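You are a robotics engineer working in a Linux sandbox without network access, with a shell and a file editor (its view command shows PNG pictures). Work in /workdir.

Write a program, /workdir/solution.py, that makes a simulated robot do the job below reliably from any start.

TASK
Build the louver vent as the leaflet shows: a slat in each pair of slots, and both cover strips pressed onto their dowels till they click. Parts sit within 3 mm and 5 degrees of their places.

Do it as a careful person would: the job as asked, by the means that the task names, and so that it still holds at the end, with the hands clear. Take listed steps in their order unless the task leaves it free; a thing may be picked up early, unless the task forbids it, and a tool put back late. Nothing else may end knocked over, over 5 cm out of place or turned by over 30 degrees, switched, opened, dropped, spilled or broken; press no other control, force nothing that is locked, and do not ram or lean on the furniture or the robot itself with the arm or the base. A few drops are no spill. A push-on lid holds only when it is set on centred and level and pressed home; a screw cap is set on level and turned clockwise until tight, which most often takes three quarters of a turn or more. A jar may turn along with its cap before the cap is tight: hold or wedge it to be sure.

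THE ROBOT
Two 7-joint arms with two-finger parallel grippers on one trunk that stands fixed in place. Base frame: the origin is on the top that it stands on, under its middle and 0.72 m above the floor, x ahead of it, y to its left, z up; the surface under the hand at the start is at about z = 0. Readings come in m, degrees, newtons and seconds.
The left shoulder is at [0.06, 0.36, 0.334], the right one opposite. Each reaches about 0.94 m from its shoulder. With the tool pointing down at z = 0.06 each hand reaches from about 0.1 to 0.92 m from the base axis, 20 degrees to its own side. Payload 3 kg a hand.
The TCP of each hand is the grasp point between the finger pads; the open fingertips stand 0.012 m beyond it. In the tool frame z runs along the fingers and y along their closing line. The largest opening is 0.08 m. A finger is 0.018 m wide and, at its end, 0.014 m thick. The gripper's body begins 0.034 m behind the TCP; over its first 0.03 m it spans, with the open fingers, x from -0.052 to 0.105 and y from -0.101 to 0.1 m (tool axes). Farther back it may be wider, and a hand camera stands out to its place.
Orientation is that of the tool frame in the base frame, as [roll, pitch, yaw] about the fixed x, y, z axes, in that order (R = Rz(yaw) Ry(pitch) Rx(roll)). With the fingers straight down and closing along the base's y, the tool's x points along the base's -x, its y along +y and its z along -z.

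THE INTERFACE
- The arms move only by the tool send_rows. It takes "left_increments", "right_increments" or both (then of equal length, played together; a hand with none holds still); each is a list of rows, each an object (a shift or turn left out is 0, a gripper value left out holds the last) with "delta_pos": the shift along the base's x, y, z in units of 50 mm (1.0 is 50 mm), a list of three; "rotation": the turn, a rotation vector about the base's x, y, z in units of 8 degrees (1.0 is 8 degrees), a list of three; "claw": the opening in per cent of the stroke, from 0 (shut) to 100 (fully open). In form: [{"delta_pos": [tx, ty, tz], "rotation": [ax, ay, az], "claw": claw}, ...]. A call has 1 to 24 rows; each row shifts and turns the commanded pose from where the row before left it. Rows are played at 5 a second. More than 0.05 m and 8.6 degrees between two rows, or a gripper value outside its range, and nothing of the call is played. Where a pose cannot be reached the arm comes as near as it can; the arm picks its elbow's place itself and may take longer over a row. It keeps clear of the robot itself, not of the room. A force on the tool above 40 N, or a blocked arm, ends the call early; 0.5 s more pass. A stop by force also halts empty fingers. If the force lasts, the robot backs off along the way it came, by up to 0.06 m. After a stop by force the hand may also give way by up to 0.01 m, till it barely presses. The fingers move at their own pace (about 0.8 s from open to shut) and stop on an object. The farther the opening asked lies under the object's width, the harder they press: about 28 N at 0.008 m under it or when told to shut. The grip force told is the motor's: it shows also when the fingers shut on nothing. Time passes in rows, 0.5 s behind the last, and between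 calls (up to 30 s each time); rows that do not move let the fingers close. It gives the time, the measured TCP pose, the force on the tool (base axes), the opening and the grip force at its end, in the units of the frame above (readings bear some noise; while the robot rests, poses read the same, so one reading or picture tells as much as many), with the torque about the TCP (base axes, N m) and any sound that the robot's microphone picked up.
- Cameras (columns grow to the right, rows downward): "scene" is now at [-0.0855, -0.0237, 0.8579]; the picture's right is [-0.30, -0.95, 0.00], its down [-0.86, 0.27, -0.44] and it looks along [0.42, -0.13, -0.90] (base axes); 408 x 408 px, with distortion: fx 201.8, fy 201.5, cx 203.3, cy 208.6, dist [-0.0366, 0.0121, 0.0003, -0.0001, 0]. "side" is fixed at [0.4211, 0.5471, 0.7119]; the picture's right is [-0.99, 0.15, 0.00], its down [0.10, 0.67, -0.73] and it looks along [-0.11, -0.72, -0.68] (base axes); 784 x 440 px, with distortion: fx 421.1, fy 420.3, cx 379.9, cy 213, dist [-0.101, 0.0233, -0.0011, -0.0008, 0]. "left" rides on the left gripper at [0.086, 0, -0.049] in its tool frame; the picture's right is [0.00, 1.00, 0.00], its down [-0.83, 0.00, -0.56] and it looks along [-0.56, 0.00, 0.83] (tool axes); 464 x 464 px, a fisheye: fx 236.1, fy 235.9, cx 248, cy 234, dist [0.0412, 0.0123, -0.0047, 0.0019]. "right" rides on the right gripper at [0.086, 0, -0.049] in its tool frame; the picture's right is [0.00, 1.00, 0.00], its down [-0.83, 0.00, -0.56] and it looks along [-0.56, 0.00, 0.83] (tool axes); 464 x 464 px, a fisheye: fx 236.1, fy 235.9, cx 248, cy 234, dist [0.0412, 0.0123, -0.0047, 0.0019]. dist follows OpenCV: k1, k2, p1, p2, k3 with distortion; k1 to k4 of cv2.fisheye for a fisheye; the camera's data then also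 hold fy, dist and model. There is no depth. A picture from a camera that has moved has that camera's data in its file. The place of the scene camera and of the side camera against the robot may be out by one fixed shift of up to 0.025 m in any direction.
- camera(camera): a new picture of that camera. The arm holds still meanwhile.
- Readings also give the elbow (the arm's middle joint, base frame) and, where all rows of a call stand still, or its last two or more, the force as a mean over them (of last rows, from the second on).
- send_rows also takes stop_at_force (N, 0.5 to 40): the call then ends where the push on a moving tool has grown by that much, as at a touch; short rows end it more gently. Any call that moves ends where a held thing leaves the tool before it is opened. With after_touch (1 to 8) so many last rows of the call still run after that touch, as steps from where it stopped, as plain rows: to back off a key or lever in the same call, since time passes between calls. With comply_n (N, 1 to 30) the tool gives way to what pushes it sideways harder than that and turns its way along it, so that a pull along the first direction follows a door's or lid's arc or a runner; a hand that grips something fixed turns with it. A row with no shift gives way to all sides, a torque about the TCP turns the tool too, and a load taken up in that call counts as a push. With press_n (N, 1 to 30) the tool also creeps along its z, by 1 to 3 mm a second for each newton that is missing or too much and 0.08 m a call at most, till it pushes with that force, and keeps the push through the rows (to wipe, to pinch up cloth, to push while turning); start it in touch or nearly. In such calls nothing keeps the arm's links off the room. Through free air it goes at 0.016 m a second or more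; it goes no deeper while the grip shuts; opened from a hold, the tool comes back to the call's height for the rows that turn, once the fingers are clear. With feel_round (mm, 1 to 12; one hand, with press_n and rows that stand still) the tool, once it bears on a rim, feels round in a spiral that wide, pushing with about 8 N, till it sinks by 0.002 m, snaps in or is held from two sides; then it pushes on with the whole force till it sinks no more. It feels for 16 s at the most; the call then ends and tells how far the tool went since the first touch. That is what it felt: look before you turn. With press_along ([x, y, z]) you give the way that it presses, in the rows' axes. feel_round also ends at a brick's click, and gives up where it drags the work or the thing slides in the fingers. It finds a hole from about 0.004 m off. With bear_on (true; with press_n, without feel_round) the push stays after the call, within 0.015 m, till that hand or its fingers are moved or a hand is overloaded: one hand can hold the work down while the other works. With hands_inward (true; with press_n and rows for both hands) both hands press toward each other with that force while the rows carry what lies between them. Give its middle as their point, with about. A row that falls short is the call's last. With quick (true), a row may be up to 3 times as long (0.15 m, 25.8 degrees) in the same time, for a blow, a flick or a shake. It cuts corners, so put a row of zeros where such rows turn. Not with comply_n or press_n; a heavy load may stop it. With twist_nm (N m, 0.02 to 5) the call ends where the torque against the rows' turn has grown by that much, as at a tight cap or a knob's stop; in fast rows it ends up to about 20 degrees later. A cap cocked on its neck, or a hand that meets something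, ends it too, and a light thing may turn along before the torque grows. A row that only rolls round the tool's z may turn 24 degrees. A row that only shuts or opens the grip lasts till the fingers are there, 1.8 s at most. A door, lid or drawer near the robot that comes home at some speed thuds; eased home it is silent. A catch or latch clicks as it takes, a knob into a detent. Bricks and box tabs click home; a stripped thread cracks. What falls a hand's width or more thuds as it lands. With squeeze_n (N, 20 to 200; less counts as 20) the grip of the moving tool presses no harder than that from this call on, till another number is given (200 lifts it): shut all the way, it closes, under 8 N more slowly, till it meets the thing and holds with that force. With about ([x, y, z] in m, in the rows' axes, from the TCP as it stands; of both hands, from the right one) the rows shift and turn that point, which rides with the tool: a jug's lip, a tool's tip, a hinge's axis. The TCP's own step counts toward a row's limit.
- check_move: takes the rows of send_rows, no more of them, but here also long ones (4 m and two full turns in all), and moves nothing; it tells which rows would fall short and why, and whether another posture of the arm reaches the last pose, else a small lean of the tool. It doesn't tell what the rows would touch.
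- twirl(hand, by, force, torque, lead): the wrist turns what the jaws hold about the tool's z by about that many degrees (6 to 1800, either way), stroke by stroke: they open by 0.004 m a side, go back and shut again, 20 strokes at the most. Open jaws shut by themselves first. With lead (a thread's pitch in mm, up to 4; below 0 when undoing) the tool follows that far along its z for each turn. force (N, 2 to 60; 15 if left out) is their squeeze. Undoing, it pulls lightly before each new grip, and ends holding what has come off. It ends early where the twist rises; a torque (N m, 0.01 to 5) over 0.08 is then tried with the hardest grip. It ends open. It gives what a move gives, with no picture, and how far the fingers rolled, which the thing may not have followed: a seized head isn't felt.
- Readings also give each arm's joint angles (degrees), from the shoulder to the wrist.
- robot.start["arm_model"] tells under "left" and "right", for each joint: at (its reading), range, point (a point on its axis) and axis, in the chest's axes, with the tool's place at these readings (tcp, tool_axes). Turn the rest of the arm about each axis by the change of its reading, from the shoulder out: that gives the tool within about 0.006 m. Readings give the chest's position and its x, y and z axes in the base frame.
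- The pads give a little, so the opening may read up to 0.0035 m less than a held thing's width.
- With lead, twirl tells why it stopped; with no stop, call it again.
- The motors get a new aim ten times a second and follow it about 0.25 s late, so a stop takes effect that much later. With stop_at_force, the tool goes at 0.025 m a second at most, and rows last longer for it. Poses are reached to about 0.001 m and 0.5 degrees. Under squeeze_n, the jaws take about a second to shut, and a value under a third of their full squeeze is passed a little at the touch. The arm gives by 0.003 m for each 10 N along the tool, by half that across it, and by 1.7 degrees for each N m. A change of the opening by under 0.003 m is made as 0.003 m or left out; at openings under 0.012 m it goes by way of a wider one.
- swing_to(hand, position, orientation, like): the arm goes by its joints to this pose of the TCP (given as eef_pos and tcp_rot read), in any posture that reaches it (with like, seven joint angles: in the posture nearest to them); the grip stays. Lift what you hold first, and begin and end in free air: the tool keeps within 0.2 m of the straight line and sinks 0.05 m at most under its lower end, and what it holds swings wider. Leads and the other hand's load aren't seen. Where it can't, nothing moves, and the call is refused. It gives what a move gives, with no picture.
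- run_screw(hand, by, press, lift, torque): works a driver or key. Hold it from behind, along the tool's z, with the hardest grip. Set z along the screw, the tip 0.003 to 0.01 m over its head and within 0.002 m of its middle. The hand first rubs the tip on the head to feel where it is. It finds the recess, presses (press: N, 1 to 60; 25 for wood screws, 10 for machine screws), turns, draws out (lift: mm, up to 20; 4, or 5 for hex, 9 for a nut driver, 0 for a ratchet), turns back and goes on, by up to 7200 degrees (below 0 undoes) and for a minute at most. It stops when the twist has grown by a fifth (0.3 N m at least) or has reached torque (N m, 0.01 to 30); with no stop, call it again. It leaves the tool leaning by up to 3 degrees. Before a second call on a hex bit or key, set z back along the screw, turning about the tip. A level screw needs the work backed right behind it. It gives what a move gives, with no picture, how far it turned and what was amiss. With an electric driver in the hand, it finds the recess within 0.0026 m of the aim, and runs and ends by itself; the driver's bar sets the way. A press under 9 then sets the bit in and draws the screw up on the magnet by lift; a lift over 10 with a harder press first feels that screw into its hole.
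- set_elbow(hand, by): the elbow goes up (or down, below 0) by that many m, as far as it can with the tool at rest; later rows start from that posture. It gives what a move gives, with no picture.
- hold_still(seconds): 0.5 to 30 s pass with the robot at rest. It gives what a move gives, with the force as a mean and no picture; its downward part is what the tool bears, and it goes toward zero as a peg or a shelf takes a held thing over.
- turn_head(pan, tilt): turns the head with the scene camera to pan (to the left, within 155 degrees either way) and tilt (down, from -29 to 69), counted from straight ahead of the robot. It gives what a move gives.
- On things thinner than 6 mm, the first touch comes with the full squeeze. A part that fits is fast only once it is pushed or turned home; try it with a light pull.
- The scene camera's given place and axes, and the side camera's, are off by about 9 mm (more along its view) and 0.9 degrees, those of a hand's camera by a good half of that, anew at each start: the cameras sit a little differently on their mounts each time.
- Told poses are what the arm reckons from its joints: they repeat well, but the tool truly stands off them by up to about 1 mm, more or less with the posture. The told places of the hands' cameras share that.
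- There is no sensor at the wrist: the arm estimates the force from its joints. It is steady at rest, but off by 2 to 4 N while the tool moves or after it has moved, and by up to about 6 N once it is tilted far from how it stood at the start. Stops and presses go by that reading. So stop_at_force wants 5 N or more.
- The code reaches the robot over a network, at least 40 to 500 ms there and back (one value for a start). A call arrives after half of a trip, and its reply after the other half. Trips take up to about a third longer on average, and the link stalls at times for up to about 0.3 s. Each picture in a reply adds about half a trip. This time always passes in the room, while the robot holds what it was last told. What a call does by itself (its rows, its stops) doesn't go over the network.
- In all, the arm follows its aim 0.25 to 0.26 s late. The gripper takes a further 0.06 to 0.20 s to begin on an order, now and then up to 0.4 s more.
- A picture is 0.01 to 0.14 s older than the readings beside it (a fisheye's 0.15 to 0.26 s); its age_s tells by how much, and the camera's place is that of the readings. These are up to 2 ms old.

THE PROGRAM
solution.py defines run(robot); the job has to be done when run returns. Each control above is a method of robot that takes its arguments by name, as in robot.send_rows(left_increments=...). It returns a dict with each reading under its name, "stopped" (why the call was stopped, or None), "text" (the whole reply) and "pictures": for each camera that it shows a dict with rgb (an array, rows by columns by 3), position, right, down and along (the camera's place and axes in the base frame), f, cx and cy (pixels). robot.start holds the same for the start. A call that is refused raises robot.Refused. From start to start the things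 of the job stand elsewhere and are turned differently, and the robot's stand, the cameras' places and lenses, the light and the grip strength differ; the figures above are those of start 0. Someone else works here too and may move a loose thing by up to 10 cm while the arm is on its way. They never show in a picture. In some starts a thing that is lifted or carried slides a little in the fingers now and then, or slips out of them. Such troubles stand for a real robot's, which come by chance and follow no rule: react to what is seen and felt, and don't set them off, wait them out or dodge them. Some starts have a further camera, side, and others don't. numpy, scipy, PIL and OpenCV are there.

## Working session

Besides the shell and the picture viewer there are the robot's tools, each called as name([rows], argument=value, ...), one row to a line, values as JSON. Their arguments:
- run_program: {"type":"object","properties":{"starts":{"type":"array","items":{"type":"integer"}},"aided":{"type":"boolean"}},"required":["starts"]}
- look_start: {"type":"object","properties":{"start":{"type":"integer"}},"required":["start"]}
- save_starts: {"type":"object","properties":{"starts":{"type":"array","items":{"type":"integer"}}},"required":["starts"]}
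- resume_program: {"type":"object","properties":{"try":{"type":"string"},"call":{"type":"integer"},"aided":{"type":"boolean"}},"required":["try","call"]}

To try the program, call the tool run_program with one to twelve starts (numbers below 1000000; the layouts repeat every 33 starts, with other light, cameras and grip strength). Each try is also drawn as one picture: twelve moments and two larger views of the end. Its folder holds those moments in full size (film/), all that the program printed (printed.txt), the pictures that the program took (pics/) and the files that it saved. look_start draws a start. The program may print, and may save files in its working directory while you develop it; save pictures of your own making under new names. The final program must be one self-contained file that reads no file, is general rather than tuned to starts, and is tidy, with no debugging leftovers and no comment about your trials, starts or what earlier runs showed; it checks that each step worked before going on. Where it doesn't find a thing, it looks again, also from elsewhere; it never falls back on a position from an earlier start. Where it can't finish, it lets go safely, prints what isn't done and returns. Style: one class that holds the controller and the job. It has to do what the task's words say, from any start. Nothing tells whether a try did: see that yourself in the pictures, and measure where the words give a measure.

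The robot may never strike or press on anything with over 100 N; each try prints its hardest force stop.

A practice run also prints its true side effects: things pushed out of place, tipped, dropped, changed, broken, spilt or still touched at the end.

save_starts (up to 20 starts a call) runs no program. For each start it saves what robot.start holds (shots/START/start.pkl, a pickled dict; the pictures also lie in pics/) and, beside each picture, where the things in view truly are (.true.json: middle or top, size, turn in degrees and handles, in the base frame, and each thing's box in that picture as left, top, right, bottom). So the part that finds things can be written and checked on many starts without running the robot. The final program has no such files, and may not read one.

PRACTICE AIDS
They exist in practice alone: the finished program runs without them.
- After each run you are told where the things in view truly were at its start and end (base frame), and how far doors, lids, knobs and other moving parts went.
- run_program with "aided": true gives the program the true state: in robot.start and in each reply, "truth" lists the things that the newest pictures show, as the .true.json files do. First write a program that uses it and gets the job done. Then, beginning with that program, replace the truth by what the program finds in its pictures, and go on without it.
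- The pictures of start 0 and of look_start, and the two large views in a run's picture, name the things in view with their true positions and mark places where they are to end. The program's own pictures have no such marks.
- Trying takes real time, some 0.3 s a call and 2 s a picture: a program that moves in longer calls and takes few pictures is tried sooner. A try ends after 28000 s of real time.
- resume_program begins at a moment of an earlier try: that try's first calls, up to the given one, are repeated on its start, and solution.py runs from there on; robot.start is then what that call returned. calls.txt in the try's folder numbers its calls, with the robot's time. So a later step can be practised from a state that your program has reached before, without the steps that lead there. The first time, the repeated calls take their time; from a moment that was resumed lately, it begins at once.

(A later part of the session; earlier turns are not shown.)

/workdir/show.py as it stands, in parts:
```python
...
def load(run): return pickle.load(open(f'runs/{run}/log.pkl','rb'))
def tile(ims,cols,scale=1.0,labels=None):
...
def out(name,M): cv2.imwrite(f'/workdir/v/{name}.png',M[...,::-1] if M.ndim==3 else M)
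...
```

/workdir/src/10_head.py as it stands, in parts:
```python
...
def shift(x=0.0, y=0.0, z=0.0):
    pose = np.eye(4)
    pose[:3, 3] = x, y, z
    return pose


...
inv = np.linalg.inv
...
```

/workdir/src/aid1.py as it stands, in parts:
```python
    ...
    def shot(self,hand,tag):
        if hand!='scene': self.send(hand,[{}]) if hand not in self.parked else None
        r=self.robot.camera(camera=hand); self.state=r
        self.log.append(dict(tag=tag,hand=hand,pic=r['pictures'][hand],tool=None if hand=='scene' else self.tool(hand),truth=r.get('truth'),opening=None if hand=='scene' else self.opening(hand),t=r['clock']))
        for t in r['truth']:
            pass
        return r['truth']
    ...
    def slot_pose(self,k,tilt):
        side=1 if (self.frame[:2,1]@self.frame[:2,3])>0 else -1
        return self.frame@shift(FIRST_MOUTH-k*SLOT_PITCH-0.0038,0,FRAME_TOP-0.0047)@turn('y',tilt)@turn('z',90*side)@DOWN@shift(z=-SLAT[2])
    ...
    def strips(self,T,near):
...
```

```bash
cd /workdir; cat src/aid1.py; cat show.py vis0.py fit0.py
```

```text
    def setup(self):
        self.log=[]
    def shot(self,hand,tag):
        if hand!='scene': self.send(hand,[{}]) if hand not in self.parked else None
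        r=self.robot.camera(camera=hand); self.state=r
        self.log.append(dict(tag=tag,hand=hand,pic=r['pictures'][hand],tool=None if hand=='scene' else self.tool(hand),truth=r.get('truth'),opening=None if hand=='scene' else self.opening(hand),t=r['clock']))
        for t in r['truth']:
            pass
        return r['truth']
    def upright(self,t):
        return shift(t['centre'][0],t['centre'][1],SLAT_TOP)@turn('z',t['yaw']+90)@DOWN
    def slot_pose(self,k,tilt):
        side=1 if (self.frame[:2,1]@self.frame[:2,3])>0 else -1
        return self.frame@shift(FIRST_MOUTH-k*SLOT_PITCH-0.0038,0,FRAME_TOP-0.0047)@turn('y',tilt)@turn('z',90*side)@DOWN@shift(z=-SLAT[2])
    def tilt_for(self,grip):
        body=np.array([[x,y,-0.036] for x in (-0.025,0.025) for y in (-0.098,0.098)])
        for tilt in range(32,18,-1):
            if carry(self.slot_pose(0,tilt)@inv(grip),body)[:,2].min()>FRAME_TOP+0.004: break
        return tilt
    def plan_slat(self,k,slats):
        best=(math.inf,)
        for slat in slats:
            for hand in HANDS:
                for flip in (0,180):
                    s=slat@turn('z',flip)
                    for c,(off,pitch) in enumerate(((0,0),(0.01,6),(0.015,12),(0.02,18),(0,-10))):
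                        grip=shift(off,0,0.002); grip=turn('y',-pitch)@grip
                        g=s@inv(grip)
                        cost=self.strain(hand,g,at_height(g,0.115))
                        if cost<math.inf: cost+=self.strain(hand,self.slot_pose(k,self.tilt_for(grip))@inv(grip))
                        cost+=0.25*c+apart(g,self.slot_pose(k,0))[1]/200+apart(g,self.slot_pose(k,0))[0]*3-2*np.sign(carry(inv(self.frame),s[:3,3])[0])*0.3
                        if cost<best[0]: best=(cost,hand,s,grip,off,pitch)
        return best
    def run(self):
        T={}
        for h in HANDS: self.park(h)
        for h in ('left','right','scene'):
            for t in self.shot(h,'survey'): T[(t['name'],tuple(t['centre']))]=t
        f=[t for t in T.values() if t['name']=='louver frame'][0]
        self.frame=shift(f['centre'][0],f['centre'][1],0)@turn('z',f['yaw'])
        face=self.frame@turn('z',90)
        for h in HANDS:
            for x,y,z,yaw,roll,pitch in ((0.03,0,0.24,0,0,15),(0.03,0,0.13,45,0,5),(0.03,0,0.13,-45,0,5),(0,-0.03,0.11,0,30,0)):
                p=face@shift(x,y,z)@turn('z',yaw)@turn('x',roll)@DOWN@turn('y',pitch)
                ok=self.travel(h,p); self.shot(h,'cal')
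                if not ok: print('cal short',h,self.state['text'][:200])
        slats=[self.upright(t) for t in T.values() if t['name']=='louver slat']
        near=lambda tr,name,p:min((t for t in tr if t['name']==name),key=lambda t:np.linalg.norm(np.array(t['centre'])-p))
        lasth=None
        for k in range(9):
            _,hand,s,grip,off,pitch=self.plan_slat(k,slats)
            slats=[x for x in slats if apart(x,s)[0]>0.01]
            if k in (0,3,5,7):
                self.travel(hand,self.look_pose(hand,s[:3,3],0.22)); self.shot(hand,'look')
            g=s@inv(grip)
            ok=self.travel(hand,raised(g,0.035),opening=0.026)
            t=near(self.shot(hand,'pre'),'louver slat',s[:3,3])
            s2=self.upright(t)
            if s2[:2,0]@s[:2,0]<0: s2=s2@turn('z',180)
            if apart(s,s2)[0]>0.004: print('MOVED',k,np.round(between(s,s2)[0]*1e3),t); 
            if apart(s,s2)[0]>0.004 or t['tilt']>10: break
            g=s2@inv(grip)
            ok&=self.move(hand,raised(g,0.02),g,step=0.01)
            self.grip(hand,0); o1=self.opening(hand); self.shot(hand,'grip')
            tilt=self.tilt_for(grip); entry=self.slot_pose(k,tilt)@inv(grip)
            ok&=self.move(hand,raised(g,0.02),at_height(g,0.115),step=0.02)
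            t=near(self.shot(hand,'lift'),'louver slat',self.tool(hand)[:3,3]); l=np.round(carry(inv(self.tool(hand)@grip),t['centre'])*1e3)
            hover=entry@shift(z=-0.02)
            ok&=self.travel(hand,hover); self.settle(hand,hover)
            t=near(self.shot(hand,'hover'),'louver slat',self.tool(hand)[:3,3]); l2=np.round(carry(inv(self.tool(hand)@grip),t['centre'])*1e3); o2=self.opening(hand)
            q=np.round(self.state[hand+'_joint angles'])
            if o2<0.003:
                print(k,'DROPPED',l,l2,t); self.shot('scene','drop'); break
            ok&=self.move(hand,entry@shift(z=-0.006),entry@shift(z=0.001),step=0.005)
            F=self.state[hand+'_contact_force']
            self.grip(hand,0.012)
            self.move(hand,hover,raised(hover,0.02),step=0.02)
            home=carry(self.frame,[0.112-0.028*k,0,0.02])
            t=near(self.shot(hand,'seat'),'louver slat',home)
            print(k,hand,off,pitch,tilt,ok,o1,o2,l,l2,F,np.round((t['centre']-home)*1e3),t['tilt'],q[2])
            if np.linalg.norm(t['centre']-home)>0.004: break
        else:
            self.strips(T,near)
        for h in HANDS: self.park(h)
        self.shot('scene','end')
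    def strips(self,T,near):
        strips=sorted([t for t in T.values() if t['name']=='cover strip'],key=lambda t:-t['centre'][0])
        mk=lambda t:shift(t['centre'][0],t['centre'][1],0.012)@turn('z',t['yaw'])@DOWN
        for t,side in zip(strips,(1,-1)):
            best=(math.inf,)
            for hand,flip,flip2,pitch in itertools.product(HANDS,(0,180),(0,180),(0,10,-10)):
                s=mk(t)@turn('z',flip); grip=turn('y',-pitch)@shift(-0.052,0,0.0015+0.009*abs(math.sin(math.radians(pitch))))
                goal=self.frame@shift(0,side*DOWEL_Y,FRAME_TOP+0.012)@turn('z',flip2)@DOWN
                g=s@inv(grip)
                cost=self.strain(hand,g,at_height(g,0.1))+self.strain(hand,goal@inv(grip))+apart(s,goal)[1]/60+abs(pitch)/20
                if cost<best[0]: best=(cost,hand,s,grip,goal,pitch)
            _,hand,s,grip,goal,pitch=best
            self.travel(hand,self.look_pose(hand,s[:3,3],0.28)); self.shot(hand,'slook')
            g=s@inv(grip)
            ok=self.travel(hand,raised(g,0.05),opening=0.034)
            t2=near(self.shot(hand,'spre'),'cover strip',s[:3,3])
            if np.linalg.norm(np.array(t2['centre'])-t['centre'])>0.003: print('STRIP MOVED',t,t2); return
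            ok&=self.move(hand,raised(g,0.02),g,step=0.01)
            self.grip(hand,0.0); self.shot(hand,'sgrip')
            ok&=self.move(hand,raised(g,0.02),at_height(g,0.1),step=0.02); self.shot(hand,'slift')
            seat=goal@inv(grip); hover=raised(seat,0.02)
            ok&=self.travel(hand,hover,height=0.1); self.settle(hand,hover)
            t2=near(self.shot(hand,'shover'),'cover strip',goal[:3,3])
            print('strip',hand,pitch,ok,self.opening(hand),np.round((t2['centre']-goal[:3,3])*1e3),t2['yaw'],t2['tilt'])
            for dz in (12,9,6,3,0,-3):
                self.move(hand,raised(seat,dz*1e-3),step=0.003)
                t2=near(self.state['truth'],'cover strip',goal[:3,3])
                print('  ',dz,np.round(between(seat,self.tool(hand))[0]*1e3,1),self.state[hand+'_contact_force'],t2['foot_top_z'],t2['tilt'],[l for l in self.state['text'].split('\n') if 'ound' in l or 'click' in l],self.state['stopped'])
            self.grip(hand,0.034); self.move(hand,raised(seat,0.04)); 
            t2=near(self.shot(hand,'sset'),'cover strip',goal[:3,3]); print('  set',t2['centre'],t2['foot_top_z'])

def run(robot):
    import pickle, traceback
    job=LouverJob(robot)
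    try: job.run()
    except Exception: traceback.print_exc(file=__import__('sys').stdout)
    pickle.dump(job.log,open('log.pkl','wb'))
import sys,pickle,cv2,numpy as np
def load(run): return pickle.load(open(f'runs/{run}/log.pkl','rb'))
def tile(ims,cols,scale=1.0,labels=None):
    h=max(i.shape[0] for i in ims); w=max(i.shape[1] for i in ims)
    h2,w2=int(h*scale),int(w*scale)
    rows=(len(ims)+cols-1)//cols
    M=np.zeros((rows*h2,cols*w2,3),np.uint8)
    for k,i in enumerate(ims):
        if i.ndim==2: i=np.dstack([i]*3)
        i=cv2.resize(i,(int(i.shape[1]*scale),int(i.shape[0]*scale)),interpolation=cv2.INTER_CUBIC if scale>1 else cv2.INTER_AREA)
        r,c=divmod(k,cols); M[r*h2:r*h2+i.shape[0],c*w2:c*w2+i.shape[1]]=i
        cv2.putText(M,str(labels[k] if labels else k),(c*w2+3,r*h2+14),0,0.5,(0,255,0),1)
    return M
def out(name,M): cv2.imwrite(f'/workdir/v/{name}.png',M[...,::-1] if M.ndim==3 else M)
if __name__=='__main__':
    L=load(sys.argv[1]); idx=eval(sys.argv[2]); idx=[i for i in idx if i<len(L)]
    flip=len(sys.argv)>5
    out('a',tile([np.ascontiguousarray(L[i]['pic']['rgb'][::-1,::-1]) if flip else L[i]['pic']['rgb'] for i in idx],int(sys.argv[3]),float(sys.argv[4]),[f"{i} {L[i]['tag']}" for i in idx]))
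import numpy as np, cv2
from base import *
from show import *
def camR(p): 
    M=np.stack([p['right'],p['down'],p['along']],1); u,_,vt=np.linalg.svd(M); return u@vt
def proj_cam(p,X):
    r=np.hypot(X[...,0],X[...,1])+1e-12
    if p['model']=='fisheye':
        th=np.arctan2(r,X[...,2]); k=p['dist']; t2=th*th
        s=th*(1+t2*(k[0]+t2*(k[1]+t2*(k[2]+t2*k[3]))))/r
        x,y=X[...,0]*s,X[...,1]*s
    else:
        z=np.maximum(X[...,2],1e-3); a,b=X[...,0]/z,X[...,1]/z; k=p['dist']; r2=a*a+b*b
        s=1+r2*(k[0]+r2*(k[1]+r2*k[4]))
        x=a*s+2*k[2]*a*b+k[3]*(r2+2*a*a); y=b*s+k[2]*(r2+2*b*b)+2*k[3]*a*b
    return np.stack([p['f']*x+p['cx'],p['fy']*y+p['cy']],-1)
def proj(p,P,d=np.zeros(6)):
    R=camR(p); c=p['position']+R@d[:3]; R=R@Rot.from_rotvec(d[3:]).as_matrix()
    return proj_cam(p,(np.asarray(P)-c)@R)
def ortho(p,o,a,b,w,h,res,d=np.zeros(6)):
    i,j=np.meshgrid(np.arange(w)-(w-1)/2,np.arange(h)-(h-1)/2)
    P=np.asarray(o)+res*(i[...,None]*np.asarray(a,float)+j[...,None]*np.asarray(b,float))
    uv=proj(p,P,d).astype(np.float32)
    return cv2.remap(p['rgb'],uv[...,0],uv[...,1],cv2.INTER_CUBIC)
def grid(im,res,step=0.01):
    im=im.copy(); h,w=im.shape[:2]
    for k in range(-50,51):
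        x=int(round((w-1)/2+k*step/res)); y=int(round((h-1)/2+k*step/res)); L=14 if k%5==0 else 6
        cv2.line(im,(x,0),(x,L),(0,255,255),1); cv2.line(im,(0,y),(L,y),(0,255,255),1)
        if k%5==0: cv2.putText(im,str(k*10),(x-10,26),0,0.4,(0,255,255)); cv2.putText(im,str(k*10),(16,y+4),0,0.4,(0,255,255))
    return im
from vis0 import *
from scipy.ndimage import map_coordinates
from scipy.optimize import least_squares
import sys
L=load(sys.argv[1]); USE=sys.argv[2]
names=['H','OU','OV','IU','IV','SV','pitch','s0','sm','ang']
g0=np.array([0.035,0.177,0.105,0.142,0.070,0.078,0.028,0.1325,0.009,1.0])
def seg(a,b,n,nrm,kind,lab):
    a=np.array(a,float);b=np.array(b,float); t=(np.arange(n)+.5)/n
    return [(a+(b-a)*x,unit(b-a),np.array(nrm,float),kind,lab) for x in t]
def model(g):
    H,OU,OV,IU,IV,SV,pitch,s0,sm,ang=g; E=[]
    for s in (1,-1):
        E+=seg([s*OU,-OV+.004,H],[s*OU,OV-.004,H],30,[-s,0,0],0,0)
        E+=seg([-OU+.004,s*OV,H],[OU-.004,s*OV,H],50,[0,-s,0],0,1)
        E+=seg([s*IU,-IV+.004,H],[s*IU,IV-.004,H],25,[s,0,0],0,2)
        E+=seg([s*IU,-IV+.004,0],[s*IU,IV-.004,0],25,[0,0,1],1,3)
        E+=seg([-IU+.004,s*IV,0],[IU-.004,s*IV,0],40,[0,0,1],1,4)
        for k in range(9):
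            a=s0-k*pitch; b=a-sm
            E+=seg([b-0.003,s*IV,H],[a-pitch+0.003,s*IV,H],4,[0,s,0],0,5)
            E+=seg([b+0.0015,s*SV,H],[b+0.005,s*SV,H],2,[0,s,0],0,6)
            E+=seg([b,s*(IV+.002),H],[b,s*(SV-.002),H],3,[-1,0,0],0,7)
            E+=seg([a,s*(IV+.002),H],[a,s*(SV-.002),H],3,[1,0,0],0,8)
            E+=seg([b-ang*.004,s*IV,H-.004],[b-ang*.02,s*IV,H-.02],4,[-1,0,1],2,9)
            E+=seg([a-ang*.006,s*IV,H-.006],[a-ang*.025,s*IV,H-.025],4,[1,0,-1],2,10)
    return [np.array(x) for x in zip(*E)]
def campose(e,d):
    p=e['pic']
    if USE=='cam': R=camR(p); c=p['position']
    else:
        T=rpy(e['rot']); a=unit([-0.562,0,0.827]); R=T@np.stack([[0,1,0],np.cross(a,[0,1,0]),a],1); c=e['pos']+T@np.array([0.0866,0,-0.0485])
    return c+R@d[:3], R@Rot.from_rotvec(d[3:]).as_matrix()
for e in L:
    im=e['pic']['rgb'].astype(np.float32); e['lum']=im.mean(2); e['gr']=100*im[...,1]/(im[...,0]+10)
    e['blk']=cv2.erode((im.max(2)>12).astype(np.uint8),np.ones((7,7)))
hands=['left','right']
# x: geometry(10), per hand: mount(6), frame pose(6)
def unpack(x,h): 
    i=10+12*hands.index(h); return x[i:i+6],x[i+6:i+12]
def fpose(f): return np.array([0.445,-0.13,0])+f[:3], Rot.from_rotvec(f[3:]).as_matrix()@rz(-90)
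def pix(x,e,P,extra=None):
    d,f=unpack(x,e['hand']); c,R=campose(e,d); o,F=fpose(f)
    if extra is not None: c=c+extra[:3]; R=Rot.from_rotvec(extra[3:]).as_matrix()@R
    return proj_cam(e['pic'],(P@F.T+o-c)@R)
def match(x,e,rng,extra=None):
    P,T,N,K,lab=model(x[:10]); d,f=unpack(x,e['hand']); c,R=campose(e,d); o,F=fpose(f); cl=(c-o)@F
    uv=pix(x,e,P,extra); t=pix(x,e,P+T*1e-3,extra)-uv; t/=np.linalg.norm(t,axis=1)[:,None]; n=np.stack([-t[:,1],t[:,0]],1)
    n*=np.sign(((pix(x,e,P+N*1e-3,extra)-uv)*n).sum(1))[:,None]
    ok=(uv>6).all(1)&(uv<457).all(1)&(uv[:,1]<295)
    ok&=e['blk'][np.clip(uv[:,1],0,463).astype(int),np.clip(uv[:,0],0,463).astype(int)]>0
    low=P[:,2]<x[0]-1e-3
    top=P+(cl-P)*((x[0]-P[:,2])/(cl[2]-P[:,2]))[:,None]
    ok&=~low|((abs(top[:,0])<x[3]-.003)&(abs(top[:,1])<x[4]-.003))
    s=np.arange(-rng,rng+.01,.25)
    S=uv[:,None]+s[None,:,None]*n[:,None]
    def prof(im,S): return sum(map_coordinates(im,[S[...,1]+k*t[:,1,None],S[...,0]+k*t[:,0,None]],order=1,mode='nearest') for k in (-1,0,1))/3
    G=np.where((K==1)[:,None],prof(e['gr'],S+.75*n[:,None])-prof(e['gr'],S-.75*n[:,None]),prof(e['lum'],S+.75*n[:,None])-prof(e['lum'],S-.75*n[:,None]))
    j=G.argmax(1); gm=G.max(1); ok&=(gm>8)&(j>1)&(j<len(s)-2)
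    W=np.maximum(G-0.6*gm[:,None],0)*(abs(s[None]-s[j][:,None])<1.6); off=(W*s).sum(1)/(W.sum(1)+1e-9)
    return ok,uv+off[:,None]*n,n,lab
x=np.r_[g0,np.zeros(24)]
def resid(x,M):
    P=model(x[:10])[0]; r=[]
    for e,(ok,q,n,lab) in zip(L,M): r.append(((pix(x,e,P[ok])-q[ok])*n[ok]).sum(1))
    return np.r_[np.concatenate(r),(x[:10]-g0)*gw]
for it,rng in enumerate([10,8,6,4,3,2,2]):
    gw=np.ones(10)*(1e6 if it<4 else 1)
    M=[match(x,e,rng) for e in L]
    sol=least_squares(resid,x,args=(M,),loss='soft_l1',f_scale=rng/6,x_scale=1e-3,max_nfev=6); x=sol.x
    print(rng,len(sol.fun),np.median(abs(sol.fun)))
print(dict(zip(names,np.round(x[:10]*1000,2).tolist())))
for h in hands:
    d,f=unpack(x,h); print(h,np.round(d[:3]*1e3,2),np.round(np.degrees(d[3:]),2),np.round(f[:3]*1e3,2),np.round(np.degrees(f[3:]),2))
# per-view corrections, then geometry again
X=[np.zeros(6) for e in L]
for it in range(3):
    P=model(x[:10])[0]
    M=[match(x,e,2,X[i]) for i,e in enumerate(L)]
    for i,(e,(ok,q,n,lab)) in enumerate(zip(L,M)):
        sol=least_squares(lambda y:np.r_[((pix(x,e,P[ok],y)-q[ok])*n[ok]).sum(1),y*300],X[i],loss='soft_l1',f_scale=.3,x_scale=1e-3); X[i]=sol.x
        if it==2: print(e['hand'],ok.sum(),round(np.median(abs(sol.fun)),3),np.round(sol.x[:3]*1e3,2),np.round(np.degrees(sol.x[3:]),2))
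    def r2(g):
        P=model(g)[0]; return np.concatenate([((pix(x,e,P[ok],X[i])-q[ok])*n[ok]).sum(1) for i,(e,(ok,q,n,lab)) in enumerate(zip(L,M))])
    x[:10]=least_squares(r2,x[:10],loss='soft_l1',f_scale=.3,x_scale=1e-3).x
print(dict(zip(names,np.round(x[:10]*1000,2).tolist())))
r=r2(x[:10]); lab=np.concatenate([m[3][m[0]] for m in M])
for k in range(11): print(k,(lab==k).sum(),np.round([np.median(r[lab==k]),np.median(abs(r[lab==k]))],2),end='; ')
for i,e in enumerate(L):
    d,f=unpack(x,e['hand']); c,R=campose(e,d); o,F=fpose(f); c=c+X[i][:3]; R=Rot.from_rotvec(X[i][3:]).as_matrix()@R
    e['c']=(c-o)@F; e['R']=F.T@R
pickle.dump(L,open('cal.pkl','wb'))
```

run_program(starts=[0], aided=true)

```text
start 0: the program ran to its end; ended at 6 s after 3 calls; force stops 0; side effects: none; picture: runs/007_start0/film.png
truly, at the start (base frame, m): louver slat middle [0.409, 0.246, 0.031], turned -88.0 degrees; louver slat middle [0.41, 0.206, 0.031], turned -88.0 degrees; louver slat middle [0.412, 0.166, 0.031], turned -88.0 degrees; louver slat middle [0.413, 0.126, 0.031], turned -88.0 degrees; louver slat middle [0.345, -0.39, 0.031], turned -124.0 degrees; louver slat middle [0.322, -0.423, 0.031], turned -124.0 degrees; louver slat middle [0.3, -0.456, 0.031], turned -124.0 degrees; louver slat middle [0.278, -0.489, 0.031], turned -124.0 degrees; louver slat middle [0.256, -0.523, 0.031], turned -124.0 degrees; cover strip middle [0.215, -0.083, 0.006], turned -92.0 degrees; cover strip middle [0.276, -0.134, 0.006], turned -89.0 degrees; leaflet middle [0.702, -0.117, 0.133], turned -93.0 degrees; slat stand middle [0.3, -0.456, 0.012], turned -34.0 degrees; louver frame middle [0.445, -0.13, 0.023], turned -90.0 degrees; slat stand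 middle [0.411, 0.186, 0.012], turned 2.0 degrees
truly, at the end (base frame, m): louver slat middle [0.409, 0.246, 0.031], turned -88.0 degrees; louver slat middle [0.41, 0.206, 0.031], turned -88.0 degrees; louver slat middle [0.412, 0.166, 0.031], turned -88.0 degrees; louver slat middle [0.413, 0.126, 0.031], turned -88.0 degrees; louver slat middle [0.345, -0.39, 0.031], turned -124.0 degrees; louver slat middle [0.322, -0.423, 0.031], turned -124.0 degrees; louver slat middle [0.3, -0.456, 0.031], turned -124.0 degrees; louver slat middle [0.278, -0.489, 0.031], turned -124.0 degrees; louver slat middle [0.256, -0.523, 0.031], turned -124.0 degrees; cover strip middle [0.215, -0.083, 0.006], turned -92.0 degrees; cover strip middle [0.276, -0.134, 0.006], turned -89.0 degrees
Traceback (most recent call last):
  File "solution.py", line 384, in run
    try: job.run()
         ~~~~~~~^^
  File "solution.py", line 302, in run
    for t in self.shot(h,'survey'): T[(t['name'],tuple(t['centre']))]=t
             ~~~~~~~~~^^^^^^^^^^^^
  File "solution.py", line 270, in shot
    self.log.append(dict(tag=tag,hand=hand,pic=r['pictures'][hand],tool=None if hand=='scene' else self.tool(hand),truth=r.get('truth'),opening=None if hand=='scene' else self.opening(hand),t=r['clock']))
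                                                                                                   ~~~~~~~~~^^^^^^
  File "solution.py", line 162, in tool
    return shift(*self.state[hand + "_eef_pos"]) @ turn("xyz", self.state[hand + "_tcp_rot"])
                  ~~~~~~~~~~^^^^^^^^^^^^^^^^^^^
KeyError: 'left_eef_pos'
```

```bash
cd /workdir; grep -n "camera" base.py; cat runs/007_start0/calls.txt; python3 - <<'E'
import pickle
s=pickle.load(open('shots/0/start.pkl','rb'))
print(list(s.keys())); print({k:v for k,v in s['pictures']['left'].items() if k!='rgb'})
E
sed -i "s/r=self.robot.camera(camera=hand); self.state=r/r=self.robot.camera(camera=hand)/" src/aid1.py
sed -i "s/t=r\['clock'\]/t=r.get('clock'),keys=list(r.keys()),text=r['text']/" src/aid1.py
cat src/10_head.py src/30_arm.py src/aid1.py > solution.py
```

```text
40:        r=s.r.camera(camera=h)
1 3.2 s send_rows
2 5.2 s send_rows
3 5.4 s camera
['stopped', 'text', 'clock', 'left_eef_pos', 'left_tcp_rot', 'left_contact_force', 'left_ft_torque', 'left_opening', 'left_grip_force', 'left_joint angles', 'left_elbow', 'right_eef_pos', 'right_tcp_rot', 'right_contact_force', 'right_ft_torque', 'right_opening', 'right_grip_force', 'right_joint angles', 'right_elbow', 'chest position', 'chest axes', 'head pan, tilt', 'pictures', 'arm_model']
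{'position': array([ 0.4706, -0.0536,  0.3722]), 'right': array([-1.4e-03,  1.0e+00, -2.0e-04]), 'down': array([0.8268, 0.0013, 0.5625]), 'along': array([ 5.625e-01,  6.000e-04, -8.268e-01]), 'f': 236.1, 'cx': 248.0, 'cy': 234.0, 'fy': 235.9, 'dist': array([ 0.0412,  0.0123, -0.0047,  0.0019]), 'model': 'fisheye', 'age_s': 0.234}
```

run_program(starts=[0], aided=true)

```text
start 0: the program ran to its end; ended at 6 s after 5 calls; force stops 0; side effects: none; picture: runs/008_start0/film.png
truly, at the start (base frame, m): louver slat middle [0.409, 0.246, 0.031], turned -88.0 degrees; louver slat middle [0.41, 0.206, 0.031], turned -88.0 degrees; louver slat middle [0.412, 0.166, 0.031], turned -88.0 degrees; louver slat middle [0.413, 0.126, 0.031], turned -88.0 degrees; louver slat middle [0.345, -0.39, 0.031], turned -124.0 degrees; louver slat middle [0.322, -0.423, 0.031], turned -124.0 degrees; louver slat middle [0.3, -0.456, 0.031], turned -124.0 degrees; louver slat middle [0.278, -0.489, 0.031], turned -124.0 degrees; louver slat middle [0.256, -0.523, 0.031], turned -124.0 degrees; cover strip middle [0.215, -0.083, 0.006], turned -92.0 degrees; cover strip middle [0.276, -0.134, 0.006], turned -89.0 degrees; leaflet middle [0.702, -0.117, 0.133], turned -93.0 degrees; slat stand middle [0.3, -0.456, 0.012], turned -34.0 degrees; louver frame middle [0.445, -0.13, 0.023], turned -90.0 degrees; slat stand middle [0.411, 0.186, 0.012], turned 2.0 degrees
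truly, at the end (base frame, m): louver slat middle [0.409, 0.246, 0.031], turned -88.0 degrees; louver slat middle [0.41, 0.206, 0.031], turned -88.0 degrees; louver slat middle [0.412, 0.166, 0.031], turned -88.0 degrees; louver slat middle [0.413, 0.126, 0.031], turned -88.0 degrees; louver slat middle [0.345, -0.39, 0.031], turned -124.0 degrees; louver slat middle [0.322, -0.423, 0.031], turned -124.0 degrees; louver slat middle [0.3, -0.456, 0.031], turned -124.0 degrees; louver slat middle [0.278, -0.489, 0.031], turned -124.0 degrees; louver slat middle [0.256, -0.523, 0.031], turned -124.0 degrees; cover strip middle [0.215, -0.083, 0.006], turned -92.0 degrees; cover strip middle [0.276, -0.134, 0.006], turned -89.0 degrees
Traceback (most recent call last):
  File "solution.py", line 384, in run
    try: job.run()
         ~~~~~~~^^
  File "solution.py", line 303, in run
    f=[t for t in T.values() if t['name']=='louver frame'][0]
      ~~~~~~~~~~~~~~~~~~~~~~~~~~~~~~~~~~~~~~~~~~~~~~~~~~~~^^^
IndexError: list index out of range
```

```bash
cd /workdir; python3 - <<'E'
from show import *
L=load('008_start0')
for e in L: print(e['hand'],e['keys'],[t['name'] for t in e['truth']], e['text'][:200])
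E
python3 show.py 008_start0 '[0,1,2]' 3 1
```

```text
left ['stopped', 'text', 'taken', 'truth', 'pictures'] ['louver slat', 'louver slat', 'louver slat', 'louver slat', 'louver slat', 'louver slat', 'louver slat', 'louver slat', 'louver slat', 'cover strip', 'cover strip'] taken
right ['stopped', 'text', 'taken', 'truth', 'pictures'] ['louver slat', 'louver slat', 'louver slat', 'louver slat', 'louver slat', 'louver slat', 'louver slat', 'louver slat', 'louver slat', 'cover strip', 'cover strip'] taken
scene ['stopped', 'text', 'taken', 'truth', 'pictures'] ['louver slat', 'louver slat', 'louver slat', 'louver slat', 'louver slat', 'louver slat', 'louver slat', 'louver slat', 'louver slat', 'cover strip', 'cover strip'] taken
```

View /workdir/v/a.png

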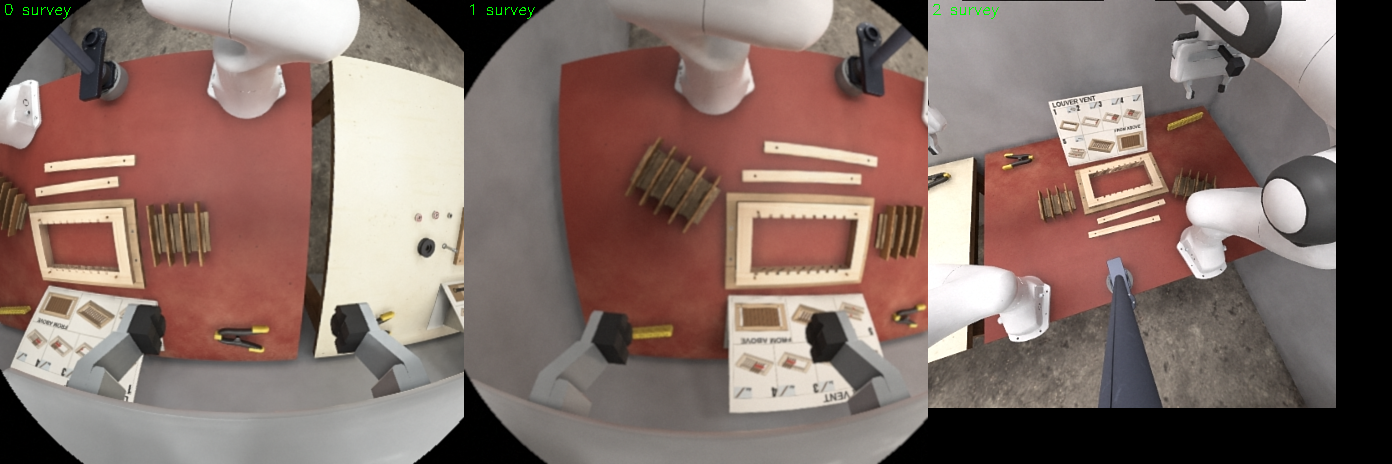

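```bash
cd /workdir; python3 - <<'E'
s=open('src/aid1.py').read()
s=s.replace("f=[t for t in T.values() if t['name']=='louver frame'][0]","f=[t for t in self.robot.start['truth'] if t['name']=='louver frame'][0]; self.log[0]['start']=self.robot.start")
s=s.replace("for t in self.shot(h,'survey'): T[(t['name'],tuple(t['centre']))]=t","T={i:t for i,t in enumerate(self.shot(h,'survey'))}")
s=s.replace(",keys=list(r.keys()),text=r['text']",",state={k:v for k,v in self.state.items() if k not in ('pictures','truth','arm_model')}")
open('src/aid1.py','w').write(s)
E
cat src/10_head.py src/30_arm.py src/aid1.py > solution.py
```

```text
(no output)
```

run_program(starts=[0], aided=true)

```text
start 0: the program ran to its end; ended at 68 s after 53 calls; force stops 0; side effects: none; picture: runs/009_start0/film.png
truly, at the start (base frame, m): louver slat middle [0.409, 0.246, 0.031], turned -88.0 degrees; louver slat middle [0.41, 0.206, 0.031], turned -88.0 degrees; louver slat middle [0.412, 0.166, 0.031], turned -88.0 degrees; louver slat middle [0.413, 0.126, 0.031], turned -88.0 degrees; louver slat middle [0.345, -0.39, 0.031], turned -124.0 degrees; louver slat middle [0.322, -0.423, 0.031], turned -124.0 degrees; louver slat middle [0.3, -0.456, 0.031], turned -124.0 degrees; louver slat middle [0.278, -0.489, 0.031], turned -124.0 degrees; louver slat middle [0.256, -0.523, 0.031], turned -124.0 degrees; cover strip middle [0.215, -0.083, 0.006], turned -92.0 degrees; cover strip middle [0.276, -0.134, 0.006], turned -89.0 degrees; leaflet middle [0.702, -0.117, 0.133], turned -93.0 degrees; slat stand middle [0.3, -0.456, 0.012], turned -34.0 degrees; louver frame middle [0.445, -0.13, 0.023], turned -90.0 degrees; slat stand middle [0.411, 0.186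, 0.012], turned 2.0 degrees
truly, at the end (base frame, m): louver slat middle [0.409, 0.246, 0.031], turned -88.0 degrees; louver slat middle [0.41, 0.206, 0.031], turned -88.0 degrees; louver slat middle [0.412, 0.166, 0.031], turned -88.0 degrees; louver slat middle [0.413, 0.126, 0.031], turned -88.0 degrees; louver slat middle [0.447, -0.248, 0.033], turned -85.0 degrees; louver slat middle [0.322, -0.423, 0.031], turned -124.0 degrees; louver slat middle [0.3, -0.456, 0.031], turned -124.0 degrees; louver slat middle [0.278, -0.489, 0.031], turned -124.0 degrees; louver slat middle [0.256, -0.523, 0.031], turned -124.0 degrees; cover strip middle [0.215, -0.083, 0.006], turned -92.0 degrees; cover strip middle [0.276, -0.134, 0.006], turned -89.0 degrees
0 right 0.02 18 30 True 0.0051 0.0051 [-0.  0. 19.] [ 0.  1. 19.] [-3.2, -1.1, 11.9] [ 2. -6. 13.] 49 40.0
```

```bash
cd /workdir; python3 - <<'E'
from show import *
L=load('009_start0')
for e in L:
    if e['hand']!='scene': print(e['tag'],e['hand'],np.round(e['tool'][:3,3],4),e['state'][e['hand']+'_joint angles'],e['state'][e['hand']+'_contact_force'])
E
python3 show.py 009_start0 'range(3,19)' 4 0.8
```

```text
survey left [0.3396 0.3598 0.4991] [20.4, -36.8, -14.1, 124.9, -4.9, 110.9, 9.5] [-0.3, 0.0, -1.0]
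survey right [ 0.3397 -0.3601  0.4994] [-13.8, -36.2, 9.5, 125.1, 3.4, 110.4, -6.2] [-2.9, 1.9, 1.9]
cal left [ 0.4742 -0.13    0.2403] [40.3, 27.3, 7.8, 92.9, 7.8, 70.5, 44.4] [-0.4, 0.8, -1.2]
cal left [ 0.4748 -0.1301  0.1299] [49.7, 30.7, -0.8, 106.8, 7.9, 42.3, 88.2] [1.1, -0.6, -0.5]
cal left [ 0.4747 -0.1298  0.1299] [38.0, 33.6, 13.0, 101.6, -8.8, 50.9, 10.1] [0.7, 0.3, -1.4]
cal left [ 0.4437 -0.1601  0.11  ] [58.5, 48.6, -0.6, 76.4, -15.0, 81.4, 63.6] [0.1, 0.7, -0.9]
cal right [ 0.4755 -0.1299  0.2403] [-7.1, 1.9, 34.0, 128.9, 6.4, 63.0, 23.6] [-2.6, 1.8, 2.3]
cal right [ 0.4752 -0.1297  0.1303] [-5.2, 12.2, 33.4, 138.6, -13.6, 36.9, -5.9] [-2.5, 0.4, 3.5]
cal right [ 0.4753 -0.1301  0.1304] [3.4, 10.0, 24.0, 141.4, 1.5, 31.2, 70.9] [-2.5, 0.3, 0.4]
cal right [ 0.4446 -0.1595  0.1105] [-29.1, 11.3, 53.5, 150.6, 61.4, 20.9, -34.9] [-0.3, 5.1, 1.9]
look right [ 0.3818 -0.3941  0.1402] [-39.7, -3.9, 34.0, 152.7, 2.9, 55.4, -2.3] [-1.1, 2.9, 1.2]
pre right [ 0.3615 -0.4015  0.0873] [-41.0, 0.0, 31.2, 161.9, 12.9, 35.3, 12.7] [-2.0, 2.2, 3.0]
grip right [ 0.3613 -0.4011  0.0524] [-44.7, 9.1, 32.5, 161.3, 4.1, 27.8, 18.4] [0.2, 1.9, 1.9]
lift right [ 0.3613 -0.4013  0.1149] [-43.8, -6.9, 35.1, 161.9, 17.3, 41.7, 9.8] [-0.5, 3.1, 2.3]
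hover right [ 0.4711 -0.2841  0.0821] [-39.9, 21.8, 39.7, 140.1, 21.4, 44.5, -23.0] [-2.1, 3.5, 0.9]
seat right [ 0.471  -0.2837  0.1023] [-40.8, 18.1, 40.8, 140.3, 23.3, 47.7, -23.4] [-1.9, 3.5, 0.3]
```

View /workdir/v/a.png

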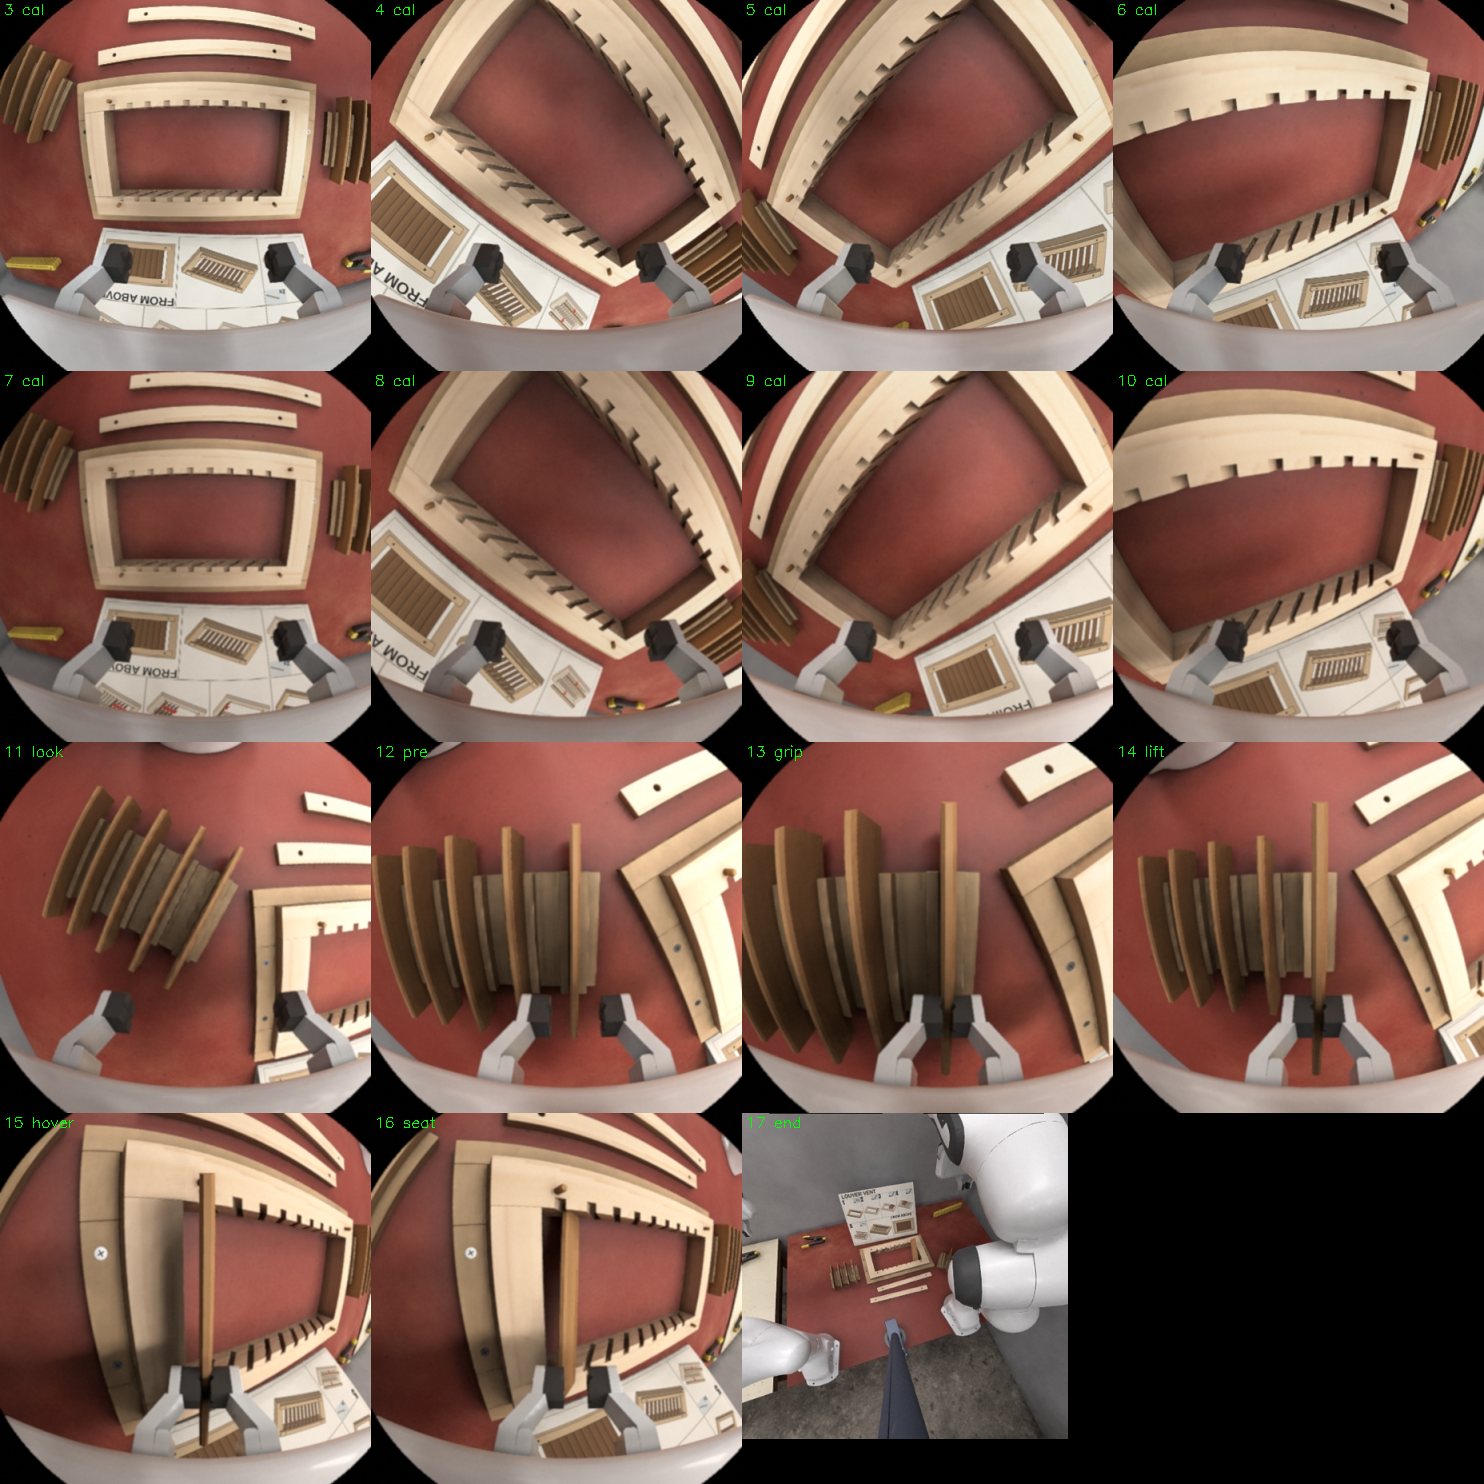

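```bash
cd /workdir; python3 - <<'E'
from show import *
L=load('009_start0')
for i in (12,13,14,15,16): print(L[i]['tag'],[t for t in L[i]['truth'] if t['name']=='louver slat'][4], np.round(L[i]['tool'][:3,3],4), L[i]['state']['right_tcp_rot'])
print([t for t in L[0]['start']['truth'] if t['name'] in('louver frame','cover strip')])
E
```

```text
pre {'name': 'louver slat', 'centre': [0.345, -0.39, 0.031], 'size': [0.006, 0.155, 0.038], 'yaw': -124.0, 'tilt': 0, 'foot_top_z': [0.012, 0.051]} [ 0.3615 -0.4015  0.0873] [-180.0, -18.0, 145.9]
grip {'name': 'louver slat', 'centre': [0.345, -0.39, 0.031], 'size': [0.006, 0.155, 0.038], 'yaw': -124.0, 'tilt': 0, 'foot_top_z': [0.012, 0.051]} [ 0.3613 -0.4011  0.0524] [180.0, -18.0, 145.9]
lift {'name': 'louver slat', 'centre': [0.345, -0.39, 0.094], 'size': [0.006, 0.155, 0.038], 'yaw': -124.0, 'tilt': 0, 'foot_top_z': [0.074, 0.113]} [ 0.3613 -0.4013  0.1149] [-180.0, -18.1, 145.9]
hover {'name': 'louver slat', 'centre': [0.451, -0.273, 0.064], 'size': [0.006, 0.155, 0.038], 'yaw': -90.0, 'tilt': 30, 'foot_top_z': [0.045, 0.082]} [ 0.4711 -0.2841  0.0821] [148.7, -15.3, -170.9]
seat {'name': 'louver slat', 'centre': [0.447, -0.248, 0.033], 'size': [0.006, 0.155, 0.038], 'yaw': -85.0, 'tilt': 49, 'foot_top_z': [-0.001, 0.067]} [ 0.471  -0.2837  0.1023] [148.6, -15.3, -170.8]
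[{'name': 'cover strip', 'centre': [0.215, -0.083, 0.006], 'size': [0.32, 0.026, 0.012], 'yaw': -92.0, 'tilt': 0, 'foot_top_z': [0.0, 0.012]}, {'name': 'cover strip', 'centre': [0.276, -0.134, 0.006], 'size': [0.32, 0.026, 0.012], 'yaw': -89.0, 'tilt': 0, 'foot_top_z': [0.0, 0.012]}, {'name': 'louver frame', 'centre': [0.445, -0.13, 0.023], 'size': [0.354, 0.21, 0.047], 'yaw': -90.0, 'tilt': 0, 'foot_top_z': [0.0, 0.047]}]
```

```bash
cd /workdir; python3 - <<'E'
s=open('src/aid1.py').read()
s=s.replace("hover=entry@shift(z=-0.02)","at=lambda d:self.slot_pose(k,tilt)@shift(z=d)@inv(grip); hover=at(-0.02)")
s=s.replace("entry@shift(z=-0.006),entry@shift(z=0.001)","at(-0.006),at(0.001)")
s=s.replace("""            if np.linalg.norm(t['centre']-home)>0.004: break
        else:
            self.strips(T,near)""","""            if np.linalg.norm(t['centre']-home)>0.004: break
        self.strips(T,near)""")
s=s.replace("print(k,hand,off,pitch,tilt,ok,o1,o2,l,l2,F,np.round((t['centre']-home)*1e3),t['tilt'],q[2])","print(k,hand[0],pitch,tilt,int(ok),o2,l2.astype(int),round(np.linalg.norm(F)),np.round((t['centre']-home)*1e3).astype(int),t['tilt'])")
open('src/aid1.py','w').write(s)
E
cat src/10_head.py src/30_arm.py src/aid1.py > solution.py
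```

```text
(no output)
```

run_program(starts=[0], aided=true)

```text
start 0: the program ran to its end; ended at 332 s after 279 calls; force stops 1, the hardest at 46 N; side effects: none; picture: runs/010_start0/film.png
truly, at the start (base frame, m): louver slat middle [0.409, 0.246, 0.031], turned -88.0 degrees; louver slat middle [0.41, 0.206, 0.031], turned -88.0 degrees; louver slat middle [0.412, 0.166, 0.031], turned -88.0 degrees; louver slat middle [0.413, 0.126, 0.031], turned -88.0 degrees; louver slat middle [0.345, -0.39, 0.031], turned -124.0 degrees; louver slat middle [0.322, -0.423, 0.031], turned -124.0 degrees; louver slat middle [0.3, -0.456, 0.031], turned -124.0 degrees; louver slat middle [0.278, -0.489, 0.031], turned -124.0 degrees; louver slat middle [0.256, -0.523, 0.031], turned -124.0 degrees; cover strip middle [0.215, -0.083, 0.006], turned -92.0 degrees; cover strip middle [0.276, -0.134, 0.006], turned -89.0 degrees; leaflet middle [0.702, -0.117, 0.133], turned -93.0 degrees; slat stand middle [0.3, -0.456, 0.012], turned -34.0 degrees; louver frame middle [0.445, -0.13, 0.023], turned -90.0 degrees; slat stand middle [0.411, 0.186, 0.012], turned 2.0 degrees
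truly, at the end (base frame, m): louver slat middle [0.445, -0.101, 0.02], turned -90.0 degrees; louver slat middle [0.445, -0.129, 0.02], turned -90.0 degrees; louver slat middle [0.445, -0.157, 0.02], turned -90.0 degrees; louver slat middle [0.445, -0.185, 0.02], turned -90.0 degrees; louver slat middle [0.445, -0.241, 0.02], turned -90.0 degrees; louver slat middle [0.445, -0.213, 0.02], turned -90.0 degrees; louver slat middle [0.445, -0.073, 0.02], turned -90.0 degrees; louver slat middle [0.445, -0.045, 0.02], turned -90.0 degrees; louver slat middle [0.445, -0.017, 0.02], turned -90.0 degrees; cover strip middle [0.362, -0.13, 0.043], turned -90.0 degrees; cover strip middle [0.528, -0.131, 0.053], turned -90.0 degrees
0 r 18 30 1 0.0051 [ 0  0 19] 2 [0 1 0] 45
1 r 18 30 1 0.0051 [ 0  0 20] 5 [0 1 0] 45
2 r 0 32 1 0.0053 [-1  0 20] 5 [0 1 0] 45
3 r 0 32 1 0.0053 [ 1  1 20] 6 [0 1 0] 45
4 r 0 32 1 0.0053 [-1  0 20] 4 [0 1 0] 45
5 r 0 32 1 0.0053 [ 0  0 21] 6 [0 1 0] 45
6 r 18 30 1 0.0053 [ 1  1 19] 7 [0 1 0] 45
7 r 18 30 1 0.0053 [ 2  0 20] 9 [0 1 0] 45
8 r 18 30 1 0.0051 [ 2  0 22] 6 [0 1 0] 45
strip left 0 True 0.0253 [ 0. -0. 14.] -90.0 0
   12 [-1.  -1.1 12. ] [0.1, -0.4, -1.2] [0.047, 0.06] 0 [] None
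   9 [-0.8 -1.3 11.6] [1.0, -1.2, 4.3] [0.047, 0.059] 0 [] None
   6 [-0.8 -1.3 11.6] [-1.6, 1.4, 9.4] [0.047, 0.059] 0 [] None
   3 [-0.7 -1.4 11.6] [-4.1, 3.8, 15.6] [0.047, 0.059] 0 [] None
   0 [-0.5 -1.4  9.7] [-12.5, 8.0, 35.3] [0.047, 0.059] 1 [] None
   -3 [-0.2 -1.1  9.4] [0.4, -0.2, -0.5] [0.046, 0.06] 2 [] stopped in row 2 (left hand): the force on the tool passed its limit at 46 N (the readings are from after the stop); the commanded pose is now the measured one
  set [0.527, -0.131, 0.053] [0.045, 0.061]
strip left 0 True 0.0253 [ 0.  1. 14.] -90.0 0
   12 [ 0.  -0.4 11.1] [0.0, -1.0, -2.0] [0.047, 0.059] 0 [] None
   9 [ 0.4 -0.3  9.2] [0.6, -0.5, -1.6] [0.045, 0.057] 0 [] None
   6 [ 0.2 -0.2  5.8] [0.6, -0.6, -0.1] [0.041, 0.053] 0 [] None
   3 [ 0.4 -0.4  2.7] [1.6, -0.7, -0.9] [0.039, 0.051] 0 [] None
   0 [ 0.5 -0.4  1.6] [-1.4, 1.3, 7.5] [0.037, 0.049] 0 [] None
   -3 [ 0.5 -0.4  1.5] [-1.8, 2.2, 11.9] [0.037, 0.049] 0 [] None
  set [0.362, -0.13, 0.043] [0.037, 0.049]
```

```bash
cd /workdir; python3 - <<'E'
from show import *
L=load('010_start0')
idx=[i for i,e in enumerate(L) if e['tag'][0]=='s' and e['tag'] not in('survey','seat')]
print(idx,len(L))
out('a',tile([L[i]['pic']['rgb'] for i in idx],4,0.85,[f"{i} {L[i]['tag']}" for i in idx]))
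E
```

```text
[60, 61, 62, 63, 64, 65, 66, 67, 68, 69, 70, 71] 73
```

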